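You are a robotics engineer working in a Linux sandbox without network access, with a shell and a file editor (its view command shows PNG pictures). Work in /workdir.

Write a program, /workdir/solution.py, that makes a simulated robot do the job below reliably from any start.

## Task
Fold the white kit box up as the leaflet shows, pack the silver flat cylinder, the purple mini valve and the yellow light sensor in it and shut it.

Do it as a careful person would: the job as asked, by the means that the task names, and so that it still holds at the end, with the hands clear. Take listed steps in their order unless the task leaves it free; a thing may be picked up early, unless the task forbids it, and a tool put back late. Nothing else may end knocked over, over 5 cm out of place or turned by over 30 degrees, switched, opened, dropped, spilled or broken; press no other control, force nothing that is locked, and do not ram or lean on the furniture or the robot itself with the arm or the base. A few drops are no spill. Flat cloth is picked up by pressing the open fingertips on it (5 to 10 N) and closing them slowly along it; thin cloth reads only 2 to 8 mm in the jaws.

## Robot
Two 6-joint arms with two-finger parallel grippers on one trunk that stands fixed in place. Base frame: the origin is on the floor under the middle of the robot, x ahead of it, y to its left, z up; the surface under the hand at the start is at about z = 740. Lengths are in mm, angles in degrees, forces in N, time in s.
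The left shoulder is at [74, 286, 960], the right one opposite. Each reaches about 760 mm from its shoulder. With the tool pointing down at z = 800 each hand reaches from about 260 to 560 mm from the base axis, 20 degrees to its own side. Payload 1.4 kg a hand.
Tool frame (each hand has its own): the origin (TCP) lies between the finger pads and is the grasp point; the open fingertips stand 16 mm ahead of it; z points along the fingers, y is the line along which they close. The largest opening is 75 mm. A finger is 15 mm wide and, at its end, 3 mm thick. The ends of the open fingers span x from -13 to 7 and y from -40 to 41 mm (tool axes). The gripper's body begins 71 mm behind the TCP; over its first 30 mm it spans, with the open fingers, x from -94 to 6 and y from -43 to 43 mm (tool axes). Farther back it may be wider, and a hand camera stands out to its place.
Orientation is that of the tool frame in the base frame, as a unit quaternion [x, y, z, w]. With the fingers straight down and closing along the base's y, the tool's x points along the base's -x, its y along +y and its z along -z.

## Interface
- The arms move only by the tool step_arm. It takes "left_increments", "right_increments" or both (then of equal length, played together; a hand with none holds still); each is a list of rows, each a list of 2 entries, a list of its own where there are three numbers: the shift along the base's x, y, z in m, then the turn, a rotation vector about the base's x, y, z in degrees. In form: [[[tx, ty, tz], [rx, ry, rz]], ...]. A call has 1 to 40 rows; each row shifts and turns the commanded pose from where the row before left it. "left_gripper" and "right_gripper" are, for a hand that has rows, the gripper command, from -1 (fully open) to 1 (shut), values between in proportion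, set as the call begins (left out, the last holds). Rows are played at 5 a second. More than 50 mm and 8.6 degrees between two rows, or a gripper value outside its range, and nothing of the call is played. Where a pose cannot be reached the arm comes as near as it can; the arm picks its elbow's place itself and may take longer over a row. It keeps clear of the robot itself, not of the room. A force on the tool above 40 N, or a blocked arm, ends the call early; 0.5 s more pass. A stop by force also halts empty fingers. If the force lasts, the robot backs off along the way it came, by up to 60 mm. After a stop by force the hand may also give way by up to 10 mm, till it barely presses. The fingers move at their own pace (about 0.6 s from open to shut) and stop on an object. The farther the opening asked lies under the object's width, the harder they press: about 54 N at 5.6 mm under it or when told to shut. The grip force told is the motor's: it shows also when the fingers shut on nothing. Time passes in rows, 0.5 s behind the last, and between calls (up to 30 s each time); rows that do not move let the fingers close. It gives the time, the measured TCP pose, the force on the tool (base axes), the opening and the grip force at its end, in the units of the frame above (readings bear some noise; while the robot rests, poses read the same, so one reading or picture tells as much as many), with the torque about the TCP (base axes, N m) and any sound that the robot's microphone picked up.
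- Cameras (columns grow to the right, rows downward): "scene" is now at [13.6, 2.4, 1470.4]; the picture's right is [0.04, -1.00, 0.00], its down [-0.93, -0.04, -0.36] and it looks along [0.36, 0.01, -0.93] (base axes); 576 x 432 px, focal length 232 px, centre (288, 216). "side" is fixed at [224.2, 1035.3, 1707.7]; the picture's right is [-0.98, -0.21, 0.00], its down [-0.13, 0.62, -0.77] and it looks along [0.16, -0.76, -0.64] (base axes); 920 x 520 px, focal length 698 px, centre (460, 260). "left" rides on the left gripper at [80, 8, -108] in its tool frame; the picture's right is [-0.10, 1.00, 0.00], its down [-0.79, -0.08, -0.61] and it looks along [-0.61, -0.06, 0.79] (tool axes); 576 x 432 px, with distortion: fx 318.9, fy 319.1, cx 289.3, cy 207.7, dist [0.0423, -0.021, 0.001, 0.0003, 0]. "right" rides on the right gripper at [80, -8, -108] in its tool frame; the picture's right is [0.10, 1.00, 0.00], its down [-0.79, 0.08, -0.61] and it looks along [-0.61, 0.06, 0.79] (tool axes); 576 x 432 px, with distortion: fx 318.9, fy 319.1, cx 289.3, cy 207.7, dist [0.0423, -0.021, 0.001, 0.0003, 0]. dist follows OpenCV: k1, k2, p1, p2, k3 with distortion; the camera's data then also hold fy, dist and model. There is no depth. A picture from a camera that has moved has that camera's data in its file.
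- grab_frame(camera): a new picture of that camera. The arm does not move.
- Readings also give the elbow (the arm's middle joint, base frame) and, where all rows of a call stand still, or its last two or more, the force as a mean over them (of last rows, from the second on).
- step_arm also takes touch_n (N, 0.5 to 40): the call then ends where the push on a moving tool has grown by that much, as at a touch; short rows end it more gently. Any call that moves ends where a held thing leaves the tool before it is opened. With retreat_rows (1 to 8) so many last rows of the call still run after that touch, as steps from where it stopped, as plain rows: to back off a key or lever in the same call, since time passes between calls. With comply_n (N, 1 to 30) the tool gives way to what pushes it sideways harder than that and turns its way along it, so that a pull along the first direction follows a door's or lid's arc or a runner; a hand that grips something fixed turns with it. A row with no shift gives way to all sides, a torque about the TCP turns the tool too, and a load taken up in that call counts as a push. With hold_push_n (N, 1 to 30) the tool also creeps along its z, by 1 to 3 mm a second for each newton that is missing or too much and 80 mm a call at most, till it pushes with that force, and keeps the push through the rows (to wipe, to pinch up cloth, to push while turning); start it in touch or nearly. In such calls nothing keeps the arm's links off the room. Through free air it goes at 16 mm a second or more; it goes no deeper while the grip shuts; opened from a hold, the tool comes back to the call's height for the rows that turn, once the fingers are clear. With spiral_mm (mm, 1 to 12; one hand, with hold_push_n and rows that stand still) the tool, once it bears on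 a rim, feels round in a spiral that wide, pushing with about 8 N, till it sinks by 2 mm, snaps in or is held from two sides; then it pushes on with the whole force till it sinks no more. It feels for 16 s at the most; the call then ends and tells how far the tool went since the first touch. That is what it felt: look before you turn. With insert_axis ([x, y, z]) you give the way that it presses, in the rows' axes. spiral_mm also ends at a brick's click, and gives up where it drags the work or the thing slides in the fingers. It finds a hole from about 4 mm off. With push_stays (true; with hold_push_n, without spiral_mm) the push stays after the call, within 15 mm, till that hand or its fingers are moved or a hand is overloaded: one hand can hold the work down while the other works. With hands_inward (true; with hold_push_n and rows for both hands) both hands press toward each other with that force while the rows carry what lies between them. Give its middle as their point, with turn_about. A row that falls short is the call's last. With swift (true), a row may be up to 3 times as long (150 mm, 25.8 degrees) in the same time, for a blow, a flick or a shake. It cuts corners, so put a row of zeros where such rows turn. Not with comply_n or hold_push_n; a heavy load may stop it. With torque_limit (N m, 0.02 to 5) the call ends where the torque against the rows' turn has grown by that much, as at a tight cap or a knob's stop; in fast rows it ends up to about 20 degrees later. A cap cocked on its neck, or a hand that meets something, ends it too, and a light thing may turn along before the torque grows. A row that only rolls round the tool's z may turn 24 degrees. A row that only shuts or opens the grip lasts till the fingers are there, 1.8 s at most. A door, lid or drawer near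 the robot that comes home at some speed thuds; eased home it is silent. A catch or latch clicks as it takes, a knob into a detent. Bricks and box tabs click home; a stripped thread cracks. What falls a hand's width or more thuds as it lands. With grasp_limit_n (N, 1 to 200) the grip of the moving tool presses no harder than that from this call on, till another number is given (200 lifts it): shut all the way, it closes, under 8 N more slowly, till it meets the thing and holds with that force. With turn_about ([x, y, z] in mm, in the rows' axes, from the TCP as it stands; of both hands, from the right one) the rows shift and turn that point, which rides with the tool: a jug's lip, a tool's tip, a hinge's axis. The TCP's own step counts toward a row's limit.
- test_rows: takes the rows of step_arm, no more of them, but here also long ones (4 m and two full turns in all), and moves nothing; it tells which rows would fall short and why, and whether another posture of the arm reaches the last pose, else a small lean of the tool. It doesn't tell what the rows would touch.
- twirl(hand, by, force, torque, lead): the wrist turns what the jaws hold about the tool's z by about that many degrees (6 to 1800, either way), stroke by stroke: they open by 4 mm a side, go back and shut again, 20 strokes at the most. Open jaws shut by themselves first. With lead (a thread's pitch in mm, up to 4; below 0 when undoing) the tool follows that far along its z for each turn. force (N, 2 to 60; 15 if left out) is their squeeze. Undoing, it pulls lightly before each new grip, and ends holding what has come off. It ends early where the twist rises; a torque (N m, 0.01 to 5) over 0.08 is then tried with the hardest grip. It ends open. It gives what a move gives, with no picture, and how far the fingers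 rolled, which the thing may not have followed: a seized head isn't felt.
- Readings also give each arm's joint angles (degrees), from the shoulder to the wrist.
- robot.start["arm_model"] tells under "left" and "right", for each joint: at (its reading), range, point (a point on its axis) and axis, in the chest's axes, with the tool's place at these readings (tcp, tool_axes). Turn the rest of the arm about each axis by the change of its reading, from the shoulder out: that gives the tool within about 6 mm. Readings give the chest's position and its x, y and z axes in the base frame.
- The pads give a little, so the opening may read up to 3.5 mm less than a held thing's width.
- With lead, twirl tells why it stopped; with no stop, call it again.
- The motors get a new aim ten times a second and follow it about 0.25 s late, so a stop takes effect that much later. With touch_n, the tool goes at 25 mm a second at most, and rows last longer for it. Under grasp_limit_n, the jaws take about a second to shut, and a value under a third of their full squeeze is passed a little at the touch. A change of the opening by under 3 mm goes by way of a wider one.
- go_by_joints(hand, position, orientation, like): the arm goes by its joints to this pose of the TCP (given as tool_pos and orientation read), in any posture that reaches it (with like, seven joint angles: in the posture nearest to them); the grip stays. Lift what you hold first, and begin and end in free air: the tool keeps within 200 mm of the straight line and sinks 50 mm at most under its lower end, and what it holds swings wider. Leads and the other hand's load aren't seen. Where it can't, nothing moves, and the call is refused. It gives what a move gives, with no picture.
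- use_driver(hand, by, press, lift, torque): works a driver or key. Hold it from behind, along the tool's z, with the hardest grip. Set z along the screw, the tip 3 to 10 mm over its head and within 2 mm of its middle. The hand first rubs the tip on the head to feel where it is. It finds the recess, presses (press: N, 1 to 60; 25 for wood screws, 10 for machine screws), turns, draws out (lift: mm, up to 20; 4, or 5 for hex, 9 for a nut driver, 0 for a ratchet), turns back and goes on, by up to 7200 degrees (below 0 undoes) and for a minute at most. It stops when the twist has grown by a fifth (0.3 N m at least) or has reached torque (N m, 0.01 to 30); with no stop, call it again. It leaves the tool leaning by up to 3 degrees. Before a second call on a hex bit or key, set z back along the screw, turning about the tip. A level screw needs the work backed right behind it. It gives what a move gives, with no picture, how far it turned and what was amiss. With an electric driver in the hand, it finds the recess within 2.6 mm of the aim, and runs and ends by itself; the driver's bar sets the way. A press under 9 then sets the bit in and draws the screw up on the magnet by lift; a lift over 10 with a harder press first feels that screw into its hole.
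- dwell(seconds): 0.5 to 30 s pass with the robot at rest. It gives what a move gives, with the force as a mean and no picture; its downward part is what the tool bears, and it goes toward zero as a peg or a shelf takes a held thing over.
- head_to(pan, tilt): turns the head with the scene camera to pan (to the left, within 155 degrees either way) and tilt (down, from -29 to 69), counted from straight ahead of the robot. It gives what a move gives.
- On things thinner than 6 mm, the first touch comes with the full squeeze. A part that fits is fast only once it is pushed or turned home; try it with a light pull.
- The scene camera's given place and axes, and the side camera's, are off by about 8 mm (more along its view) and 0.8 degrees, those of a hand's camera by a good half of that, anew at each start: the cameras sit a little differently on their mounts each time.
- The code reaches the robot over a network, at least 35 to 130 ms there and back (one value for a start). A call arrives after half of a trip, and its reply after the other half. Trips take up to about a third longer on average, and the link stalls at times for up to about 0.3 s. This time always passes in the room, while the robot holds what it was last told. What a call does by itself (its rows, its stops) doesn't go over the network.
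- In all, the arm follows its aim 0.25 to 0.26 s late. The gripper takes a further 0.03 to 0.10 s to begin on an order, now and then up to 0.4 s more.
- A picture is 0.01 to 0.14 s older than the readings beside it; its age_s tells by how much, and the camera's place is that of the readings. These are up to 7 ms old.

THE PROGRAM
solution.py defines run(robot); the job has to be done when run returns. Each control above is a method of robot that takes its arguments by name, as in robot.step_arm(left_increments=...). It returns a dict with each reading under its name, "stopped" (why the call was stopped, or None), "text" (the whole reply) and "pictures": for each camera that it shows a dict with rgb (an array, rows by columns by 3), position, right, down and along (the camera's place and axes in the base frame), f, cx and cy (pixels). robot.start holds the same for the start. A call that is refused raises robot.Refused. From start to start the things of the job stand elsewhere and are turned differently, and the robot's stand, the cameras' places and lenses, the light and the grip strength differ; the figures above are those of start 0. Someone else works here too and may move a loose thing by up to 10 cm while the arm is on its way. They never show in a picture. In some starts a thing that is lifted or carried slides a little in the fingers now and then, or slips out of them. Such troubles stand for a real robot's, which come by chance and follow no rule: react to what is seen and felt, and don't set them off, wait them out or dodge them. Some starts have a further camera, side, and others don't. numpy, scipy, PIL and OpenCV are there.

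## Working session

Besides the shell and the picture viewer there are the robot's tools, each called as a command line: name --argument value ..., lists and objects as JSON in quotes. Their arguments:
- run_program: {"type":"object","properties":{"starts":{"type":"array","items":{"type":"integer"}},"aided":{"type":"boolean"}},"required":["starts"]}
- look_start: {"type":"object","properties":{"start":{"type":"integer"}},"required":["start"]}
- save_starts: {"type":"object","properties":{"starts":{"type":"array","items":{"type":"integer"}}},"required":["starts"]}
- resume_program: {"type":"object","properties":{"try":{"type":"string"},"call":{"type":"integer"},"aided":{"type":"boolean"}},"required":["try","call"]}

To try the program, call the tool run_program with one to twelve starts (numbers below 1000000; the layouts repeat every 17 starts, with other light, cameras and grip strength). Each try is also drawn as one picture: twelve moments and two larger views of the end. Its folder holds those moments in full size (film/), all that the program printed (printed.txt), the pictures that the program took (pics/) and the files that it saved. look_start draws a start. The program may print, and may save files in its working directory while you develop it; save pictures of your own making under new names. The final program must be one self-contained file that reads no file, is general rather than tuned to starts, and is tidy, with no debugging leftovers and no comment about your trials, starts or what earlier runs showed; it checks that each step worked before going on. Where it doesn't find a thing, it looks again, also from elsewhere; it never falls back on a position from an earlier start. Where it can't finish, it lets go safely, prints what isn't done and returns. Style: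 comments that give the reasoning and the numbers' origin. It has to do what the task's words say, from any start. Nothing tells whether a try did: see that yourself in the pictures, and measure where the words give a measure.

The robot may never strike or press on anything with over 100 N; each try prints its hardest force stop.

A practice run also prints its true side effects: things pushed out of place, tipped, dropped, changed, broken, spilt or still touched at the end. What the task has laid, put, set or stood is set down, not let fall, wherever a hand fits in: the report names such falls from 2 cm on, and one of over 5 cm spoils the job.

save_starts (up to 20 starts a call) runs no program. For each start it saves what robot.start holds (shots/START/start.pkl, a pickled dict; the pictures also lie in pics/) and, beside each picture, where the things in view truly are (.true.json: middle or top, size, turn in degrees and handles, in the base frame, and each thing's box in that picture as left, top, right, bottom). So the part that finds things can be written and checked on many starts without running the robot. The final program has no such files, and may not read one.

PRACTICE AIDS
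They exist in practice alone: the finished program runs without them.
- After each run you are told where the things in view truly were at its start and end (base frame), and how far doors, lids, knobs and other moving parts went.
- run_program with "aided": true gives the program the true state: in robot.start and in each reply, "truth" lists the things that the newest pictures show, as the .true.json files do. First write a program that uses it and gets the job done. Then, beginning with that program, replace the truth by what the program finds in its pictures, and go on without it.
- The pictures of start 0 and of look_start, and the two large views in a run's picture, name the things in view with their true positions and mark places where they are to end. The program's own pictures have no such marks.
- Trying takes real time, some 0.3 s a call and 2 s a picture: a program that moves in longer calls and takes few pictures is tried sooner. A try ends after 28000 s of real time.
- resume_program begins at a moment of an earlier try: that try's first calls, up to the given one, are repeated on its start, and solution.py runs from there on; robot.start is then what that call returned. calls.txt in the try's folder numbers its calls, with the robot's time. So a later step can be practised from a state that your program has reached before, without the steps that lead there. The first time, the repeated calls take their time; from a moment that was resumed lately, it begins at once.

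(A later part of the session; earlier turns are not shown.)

run_program --starts '[99,105,117,77,103,116,122,111,133,139,110,112]' --aided true

```text
start 99: the program ran to its end; ended at 1462 s after 575 calls; force stops 0; side effects: none; picture: runs/073_start99/film.png
truly, at the start (base frame, mm): white kit box middle [322.0, -9.0, 741.0], turned -138.0 degrees; silver flat cylinder middle [317.0, 239.0, 749.0], turned -30.0 degrees; white kit box inside top [323.0, -10.0, 743.0], turned -138.0 degrees; purple mini valve middle [470.0, -418.0, 749.0], turned -152.0 degrees; yellow light sensor middle [377.0, -485.0, 749.0], turned -18.0 degrees; white kit box front wall middle [251.0, 70.0, 741.0], turned to -0.0 degrees (shut 90.0, open 0.0); white kit box wall top middle [233.0, 90.0, 741.0], turned to -0.0 degrees (shut 90.0, open 0.0); white kit box inner wall middle [215.0, 110.0, 741.0], turned to 0.0 degrees (shut 90.0, open 0.0); white kit box right front ear middle [164.0, -7.0, 741.0], turned to -0.0 degrees (shut 90.0, open 0.0); white kit box right side middle [237.0, -86.0, 741.0], turned to 0.0 degrees (shut 90.0, open 0.0); white kit box left front ear middle [335.0, 149.0, 741.0], turned to -0.0 degrees (shut 90.0, open 0.0); white kit box left side middle [408.0, 69.0, 741.0], turned to 0.0 degrees (shut 90.0, open 0.0); white kit box back wall middle [393.0, -87.0, 741.0], turned to -0.0 degrees (shut 90.0, open 0.0); white kit box right back ear middle [307.0, -164.0, 741.0], turned to 0.0 degrees (shut 90.0, open 0.0); white kit box left back ear middle [478.0, -9.0, 741.0], turned to 0.0 degrees (shut 90.0, open 0.0); white kit box lid middle [461.0, -161.0, 741.0], turned to 0.0 degrees (shut 90.0, open 0.0)
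truly, at the end (base frame, mm): white kit box middle [412.0, 108.0, 741.0], turned 163.0 degrees; silver flat cylinder middle [458.0, 97.0, 752.0], turned -104.0 degrees; white kit box inside top [411.0, 107.0, 743.0], turned 163.0 degrees; purple mini valve middle [365.0, 102.0, 752.0], turned -106.0 degrees; yellow light sensor middle [415.0, 115.0, 752.0], turned 73.0 degrees
truly, parts that move: white kit box front wall turns from 90 (shut) to 0 (open) degrees: -0 at the start, -0 to 90.6 on the way, 89.5 at the end; white kit box wall top turns from 90 (shut) to 0 (open) degrees: -0 at the start, -0.1 to 98.1 on the way, 81.4 at the end; white kit box inner wall turns from 90 (shut) to 0 (open) degrees: 0 at the start, 0 to 109.6 on the way, 97.7 at the end; white kit box right front ear turns from 90 (shut) to 0 (open) degrees: -0 at the start, -26 to 155.1 on the way, 89.6 at the end; white kit box right side turns from 90 (shut) to 0 (open) degrees: 0 at the start, 0 to 145.4 on the way, 89.5 at the end; white kit box left front ear turns from 90 (shut) to 0 (open) degrees: -0 at the start, -13.5 to 154.4 on the way, 89.6 at the end; white kit box left side turns from 90 (shut) to 0 (open) degrees: 0 at the start, 0 to 141 on the way, 89.5 at the end; white kit box back wall turns from 90 (shut) to 0 (open) degrees: -0 at the start, -0.5 to 90.5 on the way, 90.1 at the end

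start 105: the program ran to its end; ended at 1435 s after 590 calls; force stops 0; side effects: none; picture: runs/073_start105/film.png
truly, at the start (base frame, mm): white kit box middle [457.0, -3.0, 741.0], turned -20.0 degrees; silver flat cylinder middle [665.0, 311.0, 749.0], turned 170.0 degrees; white kit box inside top [458.0, -2.0, 743.0], turned -20.0 degrees; purple mini valve middle [536.0, -342.0, 749.0], turned -178.0 degrees; yellow light sensor middle [480.0, -275.0, 749.0], turned -21.0 degrees; white kit box left back ear middle [385.0, 135.0, 741.0], turned to 0.0 degrees (shut 90.0, open 0.0); white kit box left side middle [349.0, 37.0, 741.0], turned to 0.0 degrees (shut 90.0, open 0.0); white kit box left lid wing middle [430.0, 230.0, 741.0], turned to 0.0 degrees (shut 90.0, open 0.0); white kit box left front ear middle [312.0, -64.0, 741.0], turned to -0.0 degrees (shut 90.0, open 0.0); white kit box back wall middle [494.0, 96.0, 741.0], turned to -0.0 degrees (shut 90.0, open 0.0); white kit box lid middle [528.0, 190.0, 741.0], turned to 0.0 degrees (shut 90.0, open 0.0); white kit box front wall middle [421.0, -103.0, 741.0], turned to -0.0 degrees (shut 90.0, open 0.0); white kit box wall top middle [412.0, -128.0, 741.0], turned to -0.0 degrees (shut 90.0, open 0.0); white kit box inner wall middle [402.0, -154.0, 741.0], turned to 0.0 degrees (shut 90.0, open 0.0); white kit box right back ear middle [602.0, 56.0, 741.0], turned to 0.0 degrees (shut 90.0, open 0.0); white kit box right side middle [566.0, -43.0, 741.0], turned to 0.0 degrees (shut 90.0, open 0.0)
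truly, at the end (base frame, mm): white kit box middle [413.0, -109.0, 741.0], turned 16.0 degrees; silver flat cylinder middle [414.0, -102.0, 752.0], turned 105.0 degrees; white kit box inside top [412.0, -108.0, 743.0], turned 16.0 degrees; purple mini valve middle [461.0, -117.0, 752.0], turned -74.0 degrees; yellow light sensor middle [369.0, -115.0, 752.0], turned 106.0 degrees
truly, parts that move: white kit box left back ear turns from 90 (shut) to 0 (open) degrees: 0 at the start, -28.7 to 155.2 on the way, 89.6 at the end; white kit box left side turns from 90 (shut) to 0 (open) degrees: 0 at the start, 0 to 146.9 on the way, 89.7 at the end; white kit box left lid wing turns from 90 (shut) to 0 (open) degrees: 0 at the start, 0 to 150 on the way, 88.8 at the end; white kit box left front ear turns from 90 (shut) to 0 (open) degrees: -0 at the start, -28.8 to 155.1 on the way, 89.6 at the end; white kit box back wall turns from 90 (shut) to 0 (open) degrees: -0 at the start, -0.3 to 90.5 on the way, 87.5 at the end; white kit box lid turns from 90 (shut) to 0 (open) degrees: 0 at the start, -1.6 to 95 on the way, 94.9 at the end; white kit box front wall turns from 90 (shut) to 0 (open) degrees: -0 at the start, -0.1 to 90.7 on the way, 89.4 at the end; white kit box wall top turns from 90 (shut) to 0 (open) degrees: -0 at the start, -0.2 to 98.2 on the way, 84.7 at the end

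start 117: the program ran to its end; ended at 1537 s after 619 calls; force stops 0; side effects: none; picture: runs/073_start117/film.png
truly, at the start (base frame, mm): white kit box middle [437.0, -46.0, 741.0], turned -165.0 degrees; silver flat cylinder middle [268.0, 185.0, 749.0], turned 145.0 degrees; white kit box inside top [437.0, -48.0, 743.0], turned -165.0 degrees; purple mini valve middle [398.0, -374.0, 749.0], turned 160.0 degrees; yellow light sensor middle [263.0, -436.0, 749.0], turned -113.0 degrees; white kit box right front ear middle [298.0, 29.0, 741.0], turned to -0.0 degrees (shut 90.0, open 0.0); white kit box right side middle [325.0, -75.0, 741.0], turned to 0.0 degrees (shut 90.0, open 0.0); white kit box front wall middle [410.0, 57.0, 741.0], turned to -0.0 degrees (shut 90.0, open 0.0); white kit box wall top middle [403.0, 83.0, 741.0], turned to -0.0 degrees (shut 90.0, open 0.0); white kit box inner wall middle [396.0, 109.0, 741.0], turned to 0.0 degrees (shut 90.0, open 0.0); white kit box right lid wing middle [387.0, -275.0, 741.0], turned to 0.0 degrees (shut 90.0, open 0.0); white kit box right back ear middle [351.0, -177.0, 741.0], turned to 0.0 degrees (shut 90.0, open 0.0); white kit box back wall middle [463.0, -148.0, 741.0], turned to -0.0 degrees (shut 90.0, open 0.0); white kit box lid middle [488.0, -246.0, 741.0], turned to 0.0 degrees (shut 90.0, open 0.0); white kit box left front ear middle [521.0, 87.0, 741.0], turned to -0.0 degrees (shut 90.0, open 0.0); white kit box lid flap middle [512.0, -339.0, 741.0], turned to 0.0 degrees (shut 90.0, open 0.0)
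truly, at the end (base frame, mm): white kit box middle [412.0, 101.0, 741.0], turned 162.0 degrees; silver flat cylinder middle [458.0, 84.0, 752.0], turned -103.0 degrees; white kit box inside top [412.0, 99.0, 743.0], turned 162.0 degrees; purple mini valve middle [364.0, 97.0, 752.0], turned -109.0 degrees; yellow light sensor middle [411.0, 94.0, 752.0], turned -108.0 degrees
truly, parts that move: white kit box right front ear turns from 90 (shut) to 0 (open) degrees: -0 at the start, -21.5 to 155 on the way, 89.6 at the end; white kit box right side turns from 90 (shut) to 0 (open) degrees: 0 at the start, 0 to 143.8 on the way, 89.5 at the end; white kit box front wall turns from 90 (shut) to 0 (open) degrees: -0 at the start, -0.1 to 90.7 on the way, 89.4 at the end; white kit box wall top turns from 90 (shut) to 0 (open) degrees: -0 at the start, -0.1 to 98.4 on the way, 85 at the end; white kit box inner wall turns from 90 (shut) to 0 (open) degrees: 0 at the start, 0 to 108.5 on the way, 94.1 at the end; white kit box right lid wing turns from 90 (shut) to 0 (open) degrees: 0 at the start, 0 to 150.4 on the way, 89.1 at the end; white kit box right back ear turns from 90 (shut) to 0 (open) degrees: 0 at the start, -21.4 to 155.2 on the way, 89.6 at the end; white kit box back wall turns from 90 (shut) to 0 (open) degrees: -0 at the start, -0.8 to 90.6 on the way, 89.6 at the end

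start 77: the program ran to its end; ended at 1608 s after 646 calls; force stops 1, the hardest at 40 N; side effects: none; picture: runs/073_start77/film.png
truly, at the start (base frame, mm): white kit box middle [349.0, -75.0, 741.0], turned 2.0 degrees; silver flat cylinder middle [301.0, 320.0, 749.0], turned -109.0 degrees; white kit box inside top [349.0, -74.0, 743.0], turned 2.0 degrees; purple mini valve middle [376.0, -560.0, 749.0], turned -61.0 degrees; yellow light sensor middle [538.0, -286.0, 749.0], turned 55.0 degrees; white kit box left back ear middle [230.0, 26.0, 741.0], turned to 0.0 degrees (shut 90.0, open 0.0); white kit box inner wall middle [354.0, -235.0, 741.0], turned to 0.0 degrees (shut 90.0, open 0.0); white kit box back wall middle [346.0, 30.0, 741.0], turned to -0.0 degrees (shut 90.0, open 0.0); white kit box left side middle [233.0, -79.0, 741.0], turned to 0.0 degrees (shut 90.0, open 0.0); white kit box wall top middle [353.0, -209.0, 741.0], turned to -0.0 degrees (shut 90.0, open 0.0); white kit box front wall middle [352.0, -181.0, 741.0], turned to -0.0 degrees (shut 90.0, open 0.0); white kit box left lid wing middle [237.0, 131.0, 741.0], turned to 0.0 degrees (shut 90.0, open 0.0); white kit box left front ear middle [237.0, -186.0, 741.0], turned to -0.0 degrees (shut 90.0, open 0.0); white kit box lid middle [343.0, 131.0, 741.0], turned to 0.0 degrees (shut 90.0, open 0.0); white kit box right front ear middle [468.0, -179.0, 741.0], turned to -0.0 degrees (shut 90.0, open 0.0); white kit box right back ear middle [461.0, 33.0, 741.0], turned to 0.0 degrees (shut 90.0, open 0.0)
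truly, at the end (base frame, mm): white kit box middle [417.0, -97.0, 741.0], turned 17.0 degrees; silver flat cylinder middle [368.0, -106.0, 752.0], turned -73.0 degrees; white kit box inside top [417.0, -95.0, 743.0], turned 17.0 degrees; purple mini valve middle [457.0, -85.0, 752.0], turned 107.0 degrees; yellow light sensor middle [413.0, -89.0, 752.0], turned 107.0 degrees
truly, parts that move: white kit box left back ear turns from 90 (shut) to 0 (open) degrees: 0 at the start, -27.9 to 155.4 on the way, 89.8 at the end; white kit box inner wall turns from 90 (shut) to 0 (open) degrees: 0 at the start, 0 to 111 on the way, 96.7 at the end; white kit box back wall turns from 90 (shut) to 0 (open) degrees: -0 at the start, -0.6 to 90.5 on the way, 88.9 at the end; white kit box left side turns from 90 (shut) to 0 (open) degrees: 0 at the start, 0 to 146.3 on the way, 89.6 at the end; white kit box wall top turns from 90 (shut) to 0 (open) degrees: -0 at the start, -0.1 to 98.5 on the way, 82.4 at the end; white kit box front wall turns from 90 (shut) to 0 (open) degrees: -0 at the start, -0.1 to 90.9 on the way, 89.4 at the end; white kit box left lid wing turns from 90 (shut) to 0 (open) degrees: 0 at the start, 0 to 151.3 on the way, 90.4 at the end; white kit box left front ear turns from 90 (shut) to 0 (open) degrees: -0 at the start, -27.9 to 154.8 on the way, 89.6 at the end

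start 103: the program ran to its end; ended at 1512 s after 632 calls; force stops 0; side effects: purple mini valve was let fall 2 cm into its place; picture: runs/073_start103/film.png
truly, at the start (base frame, mm): white kit box middle [361.0, -165.0, 741.0], turned 17.0 degrees; silver flat cylinder middle [340.0, 213.0, 749.0], turned -105.0 degrees; white kit box inside top [361.0, -163.0, 743.0], turned 17.0 degrees; purple mini valve middle [221.0, -440.0, 749.0], turned -33.0 degrees; yellow light sensor middle [432.0, -480.0, 749.0], turned 3.0 degrees; white kit box back wall middle [331.0, -63.0, 741.0], turned to -0.0 degrees (shut 90.0, open 0.0); white kit box lid middle [302.0, 33.0, 741.0], turned to 0.0 degrees (shut 90.0, open 0.0); white kit box left lid wing middle [200.0, 5.0, 741.0], turned to 0.0 degrees (shut 90.0, open 0.0); white kit box left back ear middle [220.0, -97.0, 741.0], turned to 0.0 degrees (shut 90.0, open 0.0); white kit box lid flap middle [274.0, 125.0, 741.0], turned to 0.0 degrees (shut 90.0, open 0.0); white kit box right lid wing middle [402.0, 66.0, 741.0], turned to 0.0 degrees (shut 90.0, open 0.0); white kit box left side middle [251.0, -198.0, 741.0], turned to 0.0 degrees (shut 90.0, open 0.0); white kit box right back ear middle [441.0, -30.0, 741.0], turned to 0.0 degrees (shut 90.0, open 0.0); white kit box left front ear middle [282.0, -301.0, 741.0], turned to -0.0 degrees (shut 90.0, open 0.0); white kit box right side middle [472.0, -131.0, 741.0], turned to 0.0 degrees (shut 90.0, open 0.0); white kit box front wall middle [392.0, -266.0, 741.0], turned to -0.0 degrees (shut 90.0, open 0.0)
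truly, at the end (base frame, mm): white kit box middle [422.0, -108.0, 741.0], turned 18.0 degrees; silver flat cylinder middle [420.0, -102.0, 752.0], turned -72.0 degrees; white kit box inside top [421.0, -106.0, 743.0], turned 18.0 degrees; purple mini valve middle [465.0, -110.0, 752.0], turned -73.0 degrees; yellow light sensor middle [373.0, -130.0, 752.0], turned 107.0 degrees
truly, parts that move: white kit box back wall turns from 90 (shut) to 0 (open) degrees: -0 at the start, -0.3 to 90.5 on the way, 87.5 at the end; white kit box lid turns from 90 (shut) to 0 (open) degrees: 0 at the start, -1.6 to 95 on the way, 94.9 at the end; white kit box left lid wing turns from 90 (shut) to 0 (open) degrees: 0 at the start, 0 to 150.7 on the way, 89.3 at the end; white kit box left back ear turns from 90 (shut) to 0 (open) degrees: 0 at the start, -29.4 to 154.9 on the way, 89.5 at the end; white kit box lid flap turns from 90 (shut) to 0 (open) degrees: 0 at the start, -51.7 to 107.4 on the way, 84.7 at the end; white kit box right lid wing turns from 90 (shut) to 0 (open) degrees: 0 at the start, -0.2 to 150.8 on the way, 89.3 at the end; white kit box left side turns from 90 (shut) to 0 (open) degrees: 0 at the start, 0 to 147 on the way, 89.7 at the end; white kit box right back ear turns from 90 (shut) to 0 (open) degrees: 0 at the start, -14.4 to 154.9 on the way, 89.5 at the end

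start 116: the program ran to its end; ended at 1054 s after 423 calls; force stops 0; side effects: none; picture: runs/073_start116/film.png
truly, at the start (base frame, mm): white kit box middle [322.0, -9.0, 741.0], turned -138.0 degrees; silver flat cylinder middle [317.0, 239.0, 749.0], turned -30.0 degrees; white kit box inside top [323.0, -10.0, 743.0], turned -138.0 degrees; purple mini valve middle [470.0, -418.0, 749.0], turned -152.0 degrees; yellow light sensor middle [377.0, -485.0, 749.0], turned -18.0 degrees; white kit box front wall middle [251.0, 70.0, 741.0], turned to -0.0 degrees (shut 90.0, open 0.0); white kit box wall top middle [233.0, 90.0, 741.0], turned to -0.0 degrees (shut 90.0, open 0.0); white kit box right side middle [237.0, -86.0, 741.0], turned to 0.0 degrees (shut 90.0, open 0.0); white kit box inner wall middle [215.0, 110.0, 741.0], turned to 0.0 degrees (shut 90.0, open 0.0); white kit box right front ear middle [164.0, -7.0, 741.0], turned to -0.0 degrees (shut 90.0, open 0.0); white kit box left side middle [408.0, 69.0, 741.0], turned to 0.0 degrees (shut 90.0, open 0.0); white kit box left front ear middle [335.0, 149.0, 741.0], turned to -0.0 degrees (shut 90.0, open 0.0); white kit box back wall middle [393.0, -87.0, 741.0], turned to -0.0 degrees (shut 90.0, open 0.0); white kit box right back ear middle [307.0, -164.0, 741.0], turned to 0.0 degrees (shut 90.0, open 0.0); white kit box left back ear middle [478.0, -9.0, 741.0], turned to 0.0 degrees (shut 90.0, open 0.0); white kit box lid middle [461.0, -161.0, 741.0], turned to 0.0 degrees (shut 90.0, open 0.0)
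truly, at the end (base frame, mm): white kit box middle [381.0, 66.0, 741.0], turned -179.0 degrees; silver flat cylinder middle [371.0, 358.0, 749.0], turned 11.0 degrees; white kit box inside top [381.0, 64.0, 743.0], turned -179.0 degrees; purple mini valve middle [470.0, -418.0, 749.0], turned -152.0 degrees; yellow light sensor middle [377.0, -485.0, 749.0], turned -18.0 degrees
truly, parts that move: white kit box front wall turns from 90 (shut) to 0 (open) degrees: -0 at the start, -0 to 90.7 on the way, 48.2 at the end; white kit box wall top turns from 90 (shut) to 0 (open) degrees: -0 at the start, -0.6 to 98.3 on the way, 51.6 at the end; white kit box right side turns from 90 (shut) to 0 (open) degrees: 0 at the start, 0 to 146.7 on the way, 87.9 at the end; white kit box inner wall turns from 90 (shut) to 0 (open) degrees: 0 at the start, -0.3 to 67.5 on the way, 36.5 at the end; white kit box right front ear turns from 90 (shut) to 0 (open) degrees: -0 at the start, -27.9 to 155.6 on the way, 93.1 at the end; white kit box left side turns from 90 (shut) to 0 (open) degrees: 0 at the start, 0 to 140.9 on the way, 84.4 at the end; white kit box left front ear turns from 90 (shut) to 0 (open) degrees: -0 at the start, -13.3 to 154 on the way, 91.9 at the end; white kit box back wall turns from 90 (shut) to 0 (open) degrees: -0 at the start, -0.6 to 10.8 on the way, 0.2 at the end

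start 122: the program ran to its end; ended at 1487 s after 598 calls; force stops 0; side effects: none; picture: runs/073_start122/film.png
truly, at the start (base frame, mm): white kit box middle [457.0, -3.0, 741.0], turned -20.0 degrees; silver flat cylinder middle [665.0, 311.0, 749.0], turned 170.0 degrees; white kit box inside top [458.0, -2.0, 743.0], turned -20.0 degrees; purple mini valve middle [536.0, -342.0, 749.0], turned -178.0 degrees; yellow light sensor middle [480.0, -275.0, 749.0], turned -21.0 degrees; white kit box inner wall middle [402.0, -154.0, 741.0], turned to 0.0 degrees (shut 90.0, open 0.0); white kit box wall top middle [412.0, -128.0, 741.0], turned to -0.0 degrees (shut 90.0, open 0.0); white kit box front wall middle [421.0, -103.0, 741.0], turned to -0.0 degrees (shut 90.0, open 0.0); white kit box left front ear middle [312.0, -64.0, 741.0], turned to -0.0 degrees (shut 90.0, open 0.0); white kit box left side middle [349.0, 37.0, 741.0], turned to 0.0 degrees (shut 90.0, open 0.0); white kit box right front ear middle [529.0, -144.0, 741.0], turned to -0.0 degrees (shut 90.0, open 0.0); white kit box left back ear middle [385.0, 135.0, 741.0], turned to 0.0 degrees (shut 90.0, open 0.0); white kit box right side middle [566.0, -43.0, 741.0], turned to 0.0 degrees (shut 90.0, open 0.0); white kit box back wall middle [494.0, 96.0, 741.0], turned to -0.0 degrees (shut 90.0, open 0.0); white kit box left lid wing middle [430.0, 230.0, 741.0], turned to 0.0 degrees (shut 90.0, open 0.0); white kit box lid middle [528.0, 190.0, 741.0], turned to 0.0 degrees (shut 90.0, open 0.0)
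truly, at the end (base frame, mm): white kit box middle [409.0, -100.0, 741.0], turned 16.0 degrees; silver flat cylinder middle [409.0, -102.0, 752.0], turned 104.0 degrees; white kit box inside top [408.0, -99.0, 743.0], turned 16.0 degrees; purple mini valve middle [449.0, -91.0, 752.0], turned -73.0 degrees; yellow light sensor middle [361.0, -105.0, 752.0], turned 106.0 degrees
truly, parts that move: white kit box inner wall turns from 90 (shut) to 0 (open) degrees: 0 at the start, 0 to 108.3 on the way, 95.1 at the end; white kit box wall top turns from 90 (shut) to 0 (open) degrees: -0 at the start, -0.1 to 98 on the way, 84.1 at the end; white kit box front wall turns from 90 (shut) to 0 (open) degrees: -0 at the start, -0.1 to 90.5 on the way, 89.4 at the end; white kit box left front ear turns from 90 (shut) to 0 (open) degrees: -0 at the start, -27.9 to 154.3 on the way, 89.6 at the end; white kit box left side turns from 90 (shut) to 0 (open) degrees: 0 at the start, -0.3 to 146.7 on the way, 89.6 at the end; white kit box right front ear turns from 90 (shut) to 0 (open) degrees: -0 at the start, -24.9 to 154.6 on the way, 89.6 at the end; white kit box left back ear turns from 90 (shut) to 0 (open) degrees: 0 at the start, -27.9 to 155.6 on the way, 90 at the end; white kit box right side turns from 90 (shut) to 0 (open) degrees: 0 at the start, 0 to 145 on the way, 89.5 at the end

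start 111: the program ran to its end; ended at 1527 s after 624 calls; force stops 0; side effects: none; picture: runs/073_start111/film.png
truly, at the start (base frame, mm): white kit box middle [349.0, -75.0, 741.0], turned 2.0 degrees; silver flat cylinder middle [301.0, 320.0, 749.0], turned -109.0 degrees; white kit box inside top [349.0, -74.0, 743.0], turned 2.0 degrees; purple mini valve middle [376.0, -560.0, 749.0], turned -61.0 degrees; yellow light sensor middle [538.0, -286.0, 749.0], turned 55.0 degrees; white kit box inner wall middle [354.0, -235.0, 741.0], turned to 0.0 degrees (shut 90.0, open 0.0); white kit box wall top middle [353.0, -209.0, 741.0], turned to -0.0 degrees (shut 90.0, open 0.0); white kit box left front ear middle [237.0, -186.0, 741.0], turned to -0.0 degrees (shut 90.0, open 0.0); white kit box front wall middle [352.0, -181.0, 741.0], turned to -0.0 degrees (shut 90.0, open 0.0); white kit box lid flap middle [340.0, 227.0, 741.0], turned to 0.0 degrees (shut 90.0, open 0.0); white kit box left side middle [233.0, -79.0, 741.0], turned to 0.0 degrees (shut 90.0, open 0.0); white kit box right front ear middle [468.0, -179.0, 741.0], turned to -0.0 degrees (shut 90.0, open 0.0); white kit box right lid wing middle [448.0, 137.0, 741.0], turned to 0.0 degrees (shut 90.0, open 0.0); white kit box lid middle [343.0, 131.0, 741.0], turned to 0.0 degrees (shut 90.0, open 0.0); white kit box right side middle [465.0, -72.0, 741.0], turned to 0.0 degrees (shut 90.0, open 0.0); white kit box left lid wing middle [237.0, 131.0, 741.0], turned to 0.0 degrees (shut 90.0, open 0.0)
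truly, at the end (base frame, mm): white kit box middle [414.0, -101.0, 741.0], turned 15.0 degrees; silver flat cylinder middle [362.0, -91.0, 752.0], turned 104.0 degrees; white kit box inside top [414.0, -99.0, 743.0], turned 15.0 degrees; purple mini valve middle [455.0, -88.0, 752.0], turned 105.0 degrees; yellow light sensor middle [412.0, -95.0, 752.0], turned 105.0 degrees
truly, parts that move: white kit box inner wall turns from 90 (shut) to 0 (open) degrees: 0 at the start, -1.1 to 109.6 on the way, 97.9 at the end; white kit box wall top turns from 90 (shut) to 0 (open) degrees: -0 at the start, -1.4 to 98.3 on the way, 81.1 at the end; white kit box left front ear turns from 90 (shut) to 0 (open) degrees: -0 at the start, -27.9 to 155.1 on the way, 89.6 at the end; white kit box front wall turns from 90 (shut) to 0 (open) degrees: -0 at the start, -0.1 to 90.7 on the way, 89.5 at the end; white kit box lid flap turns from 90 (shut) to 0 (open) degrees: 0 at the start, -51.3 to 111.4 on the way, 84.8 at the end; white kit box left side turns from 90 (shut) to 0 (open) degrees: 0 at the start, 0 to 146.5 on the way, 89.7 at the end; white kit box right front ear turns from 90 (shut) to 0 (open) degrees: -0 at the start, -14.7 to 154.3 on the way, 89.6 at the end; white kit box right lid wing turns from 90 (shut) to 0 (open) degrees: 0 at the start, -0.6 to 151.5 on the way, 89.5 at the end

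start 133: the program ran to its end; ended at 1465 s after 589 calls; force stops 0; side effects: none; picture: runs/073_start133/film.png
truly, at the start (base frame, mm): white kit box middle [322.0, -9.0, 741.0], turned -138.0 degrees; silver flat cylinder middle [317.0, 239.0, 749.0], turned -30.0 degrees; white kit box inside top [323.0, -10.0, 743.0], turned -138.0 degrees; purple mini valve middle [470.0, -418.0, 749.0], turned -152.0 degrees; yellow light sensor middle [377.0, -485.0, 749.0], turned -18.0 degrees; white kit box front wall middle [251.0, 70.0, 741.0], turned to -0.0 degrees (shut 90.0, open 0.0); white kit box wall top middle [233.0, 90.0, 741.0], turned to -0.0 degrees (shut 90.0, open 0.0); white kit box right lid wing middle [385.0, -234.0, 741.0], turned to 0.0 degrees (shut 90.0, open 0.0); white kit box right back ear middle [307.0, -164.0, 741.0], turned to 0.0 degrees (shut 90.0, open 0.0); white kit box inner wall middle [215.0, 110.0, 741.0], turned to 0.0 degrees (shut 90.0, open 0.0); white kit box left front ear middle [335.0, 149.0, 741.0], turned to -0.0 degrees (shut 90.0, open 0.0); white kit box right front ear middle [164.0, -7.0, 741.0], turned to -0.0 degrees (shut 90.0, open 0.0); white kit box left side middle [408.0, 69.0, 741.0], turned to 0.0 degrees (shut 90.0, open 0.0); white kit box right side middle [237.0, -86.0, 741.0], turned to 0.0 degrees (shut 90.0, open 0.0); white kit box lid middle [461.0, -161.0, 741.0], turned to 0.0 degrees (shut 90.0, open 0.0); white kit box back wall middle [393.0, -87.0, 741.0], turned to -0.0 degrees (shut 90.0, open 0.0)
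truly, at the end (base frame, mm): white kit box middle [411.0, 106.0, 741.0], turned 164.0 degrees; silver flat cylinder middle [460.0, 113.0, 752.0], turned 79.0 degrees; white kit box inside top [411.0, 105.0, 743.0], turned 164.0 degrees; purple mini valve middle [364.0, 101.0, 752.0], turned -105.0 degrees; yellow light sensor middle [413.0, 111.0, 752.0], turned 74.0 degrees
truly, parts that move: white kit box front wall turns from 90 (shut) to 0 (open) degrees: -0 at the start, -0 to 90.7 on the way, 89.5 at the end; white kit box wall top turns from 90 (shut) to 0 (open) degrees: -0 at the start, -0.1 to 97.9 on the way, 84 at the end; white kit box right lid wing turns from 90 (shut) to 0 (open) degrees: 0 at the start, 0 to 151.8 on the way, 89.3 at the end; white kit box right back ear turns from 90 (shut) to 0 (open) degrees: 0 at the start, -27.9 to 155 on the way, 89.7 at the end; white kit box inner wall turns from 90 (shut) to 0 (open) degrees: 0 at the start, 0 to 109.6 on the way, 96.4 at the end; white kit box left front ear turns from 90 (shut) to 0 (open) degrees: -0 at the start, -13.2 to 154.5 on the way, 89.6 at the end; white kit box right front ear turns from 90 (shut) to 0 (open) degrees: -0 at the start, -28 to 154.9 on the way, 89.6 at the end; white kit box left side turns from 90 (shut) to 0 (open) degrees: 0 at the start, 0 to 140.8 on the way, 89.7 at the end

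start 139: the program ran to its end; ended at 1008 s after 402 calls; force stops 1, the hardest at 40 N; side effects: none; picture: runs/073_start139/film.png
truly, at the start (base frame, mm): white kit box middle [457.0, -3.0, 741.0], turned -20.0 degrees; silver flat cylinder middle [665.0, 311.0, 749.0], turned 170.0 degrees; white kit box inside top [458.0, -2.0, 743.0], turned -20.0 degrees; purple mini valve middle [536.0, -342.0, 749.0], turned -178.0 degrees; yellow light sensor middle [480.0, -275.0, 749.0], turned -21.0 degrees; white kit box inner wall middle [402.0, -154.0, 741.0], turned to 0.0 degrees (shut 90.0, open 0.0); white kit box wall top middle [412.0, -128.0, 741.0], turned to -0.0 degrees (shut 90.0, open 0.0); white kit box front wall middle [421.0, -103.0, 741.0], turned to -0.0 degrees (shut 90.0, open 0.0); white kit box left front ear middle [312.0, -64.0, 741.0], turned to -0.0 degrees (shut 90.0, open 0.0); white kit box right front ear middle [529.0, -144.0, 741.0], turned to -0.0 degrees (shut 90.0, open 0.0); white kit box left side middle [349.0, 37.0, 741.0], turned to 0.0 degrees (shut 90.0, open 0.0); white kit box left back ear middle [385.0, 135.0, 741.0], turned to 0.0 degrees (shut 90.0, open 0.0); white kit box right side middle [566.0, -43.0, 741.0], turned to 0.0 degrees (shut 90.0, open 0.0); white kit box left lid wing middle [430.0, 230.0, 741.0], turned to 0.0 degrees (shut 90.0, open 0.0); white kit box back wall middle [494.0, 96.0, 741.0], turned to -0.0 degrees (shut 90.0, open 0.0); white kit box lid middle [528.0, 190.0, 741.0], turned to 0.0 degrees (shut 90.0, open 0.0)
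truly, at the end (base frame, mm): white kit box middle [379.0, -65.0, 741.0], turned 0.0 degrees; silver flat cylinder middle [665.0, 311.0, 749.0], turned 170.0 degrees; white kit box inside top [379.0, -63.0, 743.0], turned 0.0 degrees; purple mini valve middle [536.0, -342.0, 749.0], turned -178.0 degrees; yellow light sensor middle [452.0, -355.0, 749.0], turned -8.0 degrees
truly, parts that move: white kit box inner wall turns from 90 (shut) to 0 (open) degrees: 0 at the start, -1.1 to 68.4 on the way, 37.6 at the end; white kit box wall top turns from 90 (shut) to 0 (open) degrees: -0 at the start, -1.5 to 97.9 on the way, 57 at the end; white kit box front wall turns from 90 (shut) to 0 (open) degrees: -0 at the start, -0.1 to 90.6 on the way, 39 at the end; white kit box left front ear turns from 90 (shut) to 0 (open) degrees: -0 at the start, -24.6 to 154.7 on the way, 89.6 at the end; white kit box right front ear turns from 90 (shut) to 0 (open) degrees: -0 at the start, -17.7 to 154.7 on the way, 89.7 at the end; white kit box left side turns from 90 (shut) to 0 (open) degrees: 0 at the start, -0.1 to 144.9 on the way, 86.9 at the end; white kit box left back ear turns from 90 (shut) to 0 (open) degrees: 0 at the start, -24.5 to 155.8 on the way, 91.3 at the end; white kit box right side turns from 90 (shut) to 0 (open) degrees: 0 at the start, 0 to 142.4 on the way, 85.3 at the end

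start 110: the program ran to its end; ended at 1524 s after 635 calls; force stops 0; side effects: none; picture: runs/073_start110/film.png
truly, at the start (base frame, mm): white kit box middle [514.0, 21.0, 741.0], turned 19.0 degrees; silver flat cylinder middle [426.0, 498.0, 749.0], turned 175.0 degrees; white kit box inside top [513.0, 23.0, 743.0], turned 19.0 degrees; purple mini valve middle [614.0, -292.0, 749.0], turned 3.0 degrees; yellow light sensor middle [417.0, -302.0, 749.0], turned 24.0 degrees; white kit box left lid wing middle [346.0, 185.0, 741.0], turned to 0.0 degrees (shut 90.0, open 0.0); white kit box left back ear middle [370.0, 83.0, 741.0], turned to 0.0 degrees (shut 90.0, open 0.0); white kit box lid middle [446.0, 216.0, 741.0], turned to 0.0 degrees (shut 90.0, open 0.0); white kit box left front ear middle [439.0, -118.0, 741.0], turned to -0.0 degrees (shut 90.0, open 0.0); white kit box back wall middle [479.0, 121.0, 741.0], turned to -0.0 degrees (shut 90.0, open 0.0); white kit box left side middle [404.0, -17.0, 741.0], turned to 0.0 degrees (shut 90.0, open 0.0); white kit box lid flap middle [415.0, 307.0, 741.0], turned to 0.0 degrees (shut 90.0, open 0.0); white kit box right lid wing middle [545.0, 253.0, 741.0], turned to 0.0 degrees (shut 90.0, open 0.0); white kit box right back ear middle [588.0, 158.0, 741.0], turned to 0.0 degrees (shut 90.0, open 0.0); white kit box front wall middle [548.0, -79.0, 741.0], turned to -0.0 degrees (shut 90.0, open 0.0); white kit box wall top middle [557.0, -105.0, 741.0], turned to -0.0 degrees (shut 90.0, open 0.0)
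truly, at the end (base frame, mm): white kit box middle [408.0, -103.0, 741.0], turned 18.0 degrees; silver flat cylinder middle [409.0, -94.0, 752.0], turned 110.0 degrees; white kit box inside top [407.0, -102.0, 743.0], turned 18.0 degrees; purple mini valve middle [451.0, -92.0, 752.0], turned 109.0 degrees; yellow light sensor middle [367.0, -122.0, 752.0], turned 108.0 degrees
truly, parts that move: white kit box left lid wing turns from 90 (shut) to 0 (open) degrees: 0 at the start, 0 to 150.7 on the way, 89.1 at the end; white kit box left back ear turns from 90 (shut) to 0 (open) degrees: 0 at the start, -27.3 to 155.4 on the way, 89.7 at the end; white kit box lid turns from 90 (shut) to 0 (open) degrees: 0 at the start, -1.5 to 92.3 on the way, 92.3 at the end; white kit box left front ear turns from 90 (shut) to 0 (open) degrees: -0 at the start, -27.4 to 155.4 on the way, 89.6 at the end; white kit box back wall turns from 90 (shut) to 0 (open) degrees: -0 at the start, -0.7 to 90.5 on the way, 90.2 at the end; white kit box left side turns from 90 (shut) to 0 (open) degrees: 0 at the start, 0 to 145.9 on the way, 89.4 at the end; white kit box lid flap turns from 90 (shut) to 0 (open) degrees: 0 at the start, -51.9 to 116.6 on the way, 87.9 at the end; white kit box right lid wing turns from 90 (shut) to 0 (open) degrees: 0 at the start, -0.7 to 151.2 on the way, 89.1 at the end

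start 112: the program ran to its end; ended at 1481 s after 610 calls; force stops 1, the hardest at 40 N; side effects: none; picture: runs/073_start112/film.png
truly, at the start (base frame, mm): white kit box middle [361.0, -88.0, 741.0], turned 20.0 degrees; silver flat cylinder middle [465.0, 328.0, 749.0], turned -55.0 degrees; white kit box inside top [360.0, -86.0, 743.0], turned 20.0 degrees; purple mini valve middle [432.0, -361.0, 749.0], turned -96.0 degrees; yellow light sensor middle [320.0, -408.0, 749.0], turned 22.0 degrees; white kit box lid middle [290.0, 106.0, 741.0], turned to 0.0 degrees (shut 90.0, open 0.0); white kit box inner wall middle [416.0, -238.0, 741.0], turned to 0.0 degrees (shut 90.0, open 0.0); white kit box back wall middle [324.0, 12.0, 741.0], turned to -0.0 degrees (shut 90.0, open 0.0); white kit box left lid wing middle [190.0, 73.0, 741.0], turned to 0.0 degrees (shut 90.0, open 0.0); white kit box wall top middle [406.0, -213.0, 741.0], turned to -0.0 degrees (shut 90.0, open 0.0); white kit box left front ear middle [289.0, -228.0, 741.0], turned to -0.0 degrees (shut 90.0, open 0.0); white kit box front wall middle [397.0, -187.0, 741.0], turned to -0.0 degrees (shut 90.0, open 0.0); white kit box left back ear middle [216.0, -28.0, 741.0], turned to 0.0 degrees (shut 90.0, open 0.0); white kit box lid flap middle [257.0, 196.0, 741.0], turned to 0.0 degrees (shut 90.0, open 0.0); white kit box right lid wing middle [388.0, 145.0, 741.0], turned to 0.0 degrees (shut 90.0, open 0.0); white kit box right back ear middle [433.0, 51.0, 741.0], turned to 0.0 degrees (shut 90.0, open 0.0)
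truly, at the end (base frame, mm): white kit box middle [407.0, -101.0, 741.0], turned 17.0 degrees; silver flat cylinder middle [408.0, -92.0, 752.0], turned -71.0 degrees; white kit box inside top [406.0, -100.0, 743.0], turned 17.0 degrees; purple mini valve middle [449.0, -91.0, 752.0], turned -73.0 degrees; yellow light sensor middle [363.0, -111.0, 752.0], turned 108.0 degrees
truly, parts that move: white kit box lid turns from 90 (shut) to 0 (open) degrees: 0 at the start, -2 to 92.6 on the way, 92.6 at the end; white kit box inner wall turns from 90 (shut) to 0 (open) degrees: 0 at the start, -0.9 to 110.4 on the way, 97.9 at the end; white kit box back wall turns from 90 (shut) to 0 (open) degrees: -0 at the start, -0.8 to 90.6 on the way, 90.1 at the end; white kit box left lid wing turns from 90 (shut) to 0 (open) degrees: 0 at the start, 0 to 150.3 on the way, 89.3 at the end; white kit box wall top turns from 90 (shut) to 0 (open) degrees: -0 at the start, -1.3 to 98.5 on the way, 81.2 at the end; white kit box left front ear turns from 90 (shut) to 0 (open) degrees: -0 at the start, -26.5 to 155 on the way, 89.6 at the end; white kit box front wall turns from 90 (shut) to 0 (open) degrees: -0 at the start, -0.1 to 90.7 on the way, 89.5 at the end; white kit box left back ear turns from 90 (shut) to 0 (open) degrees: 0 at the start, -26.5 to 155.5 on the way, 89.6 at the end
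```

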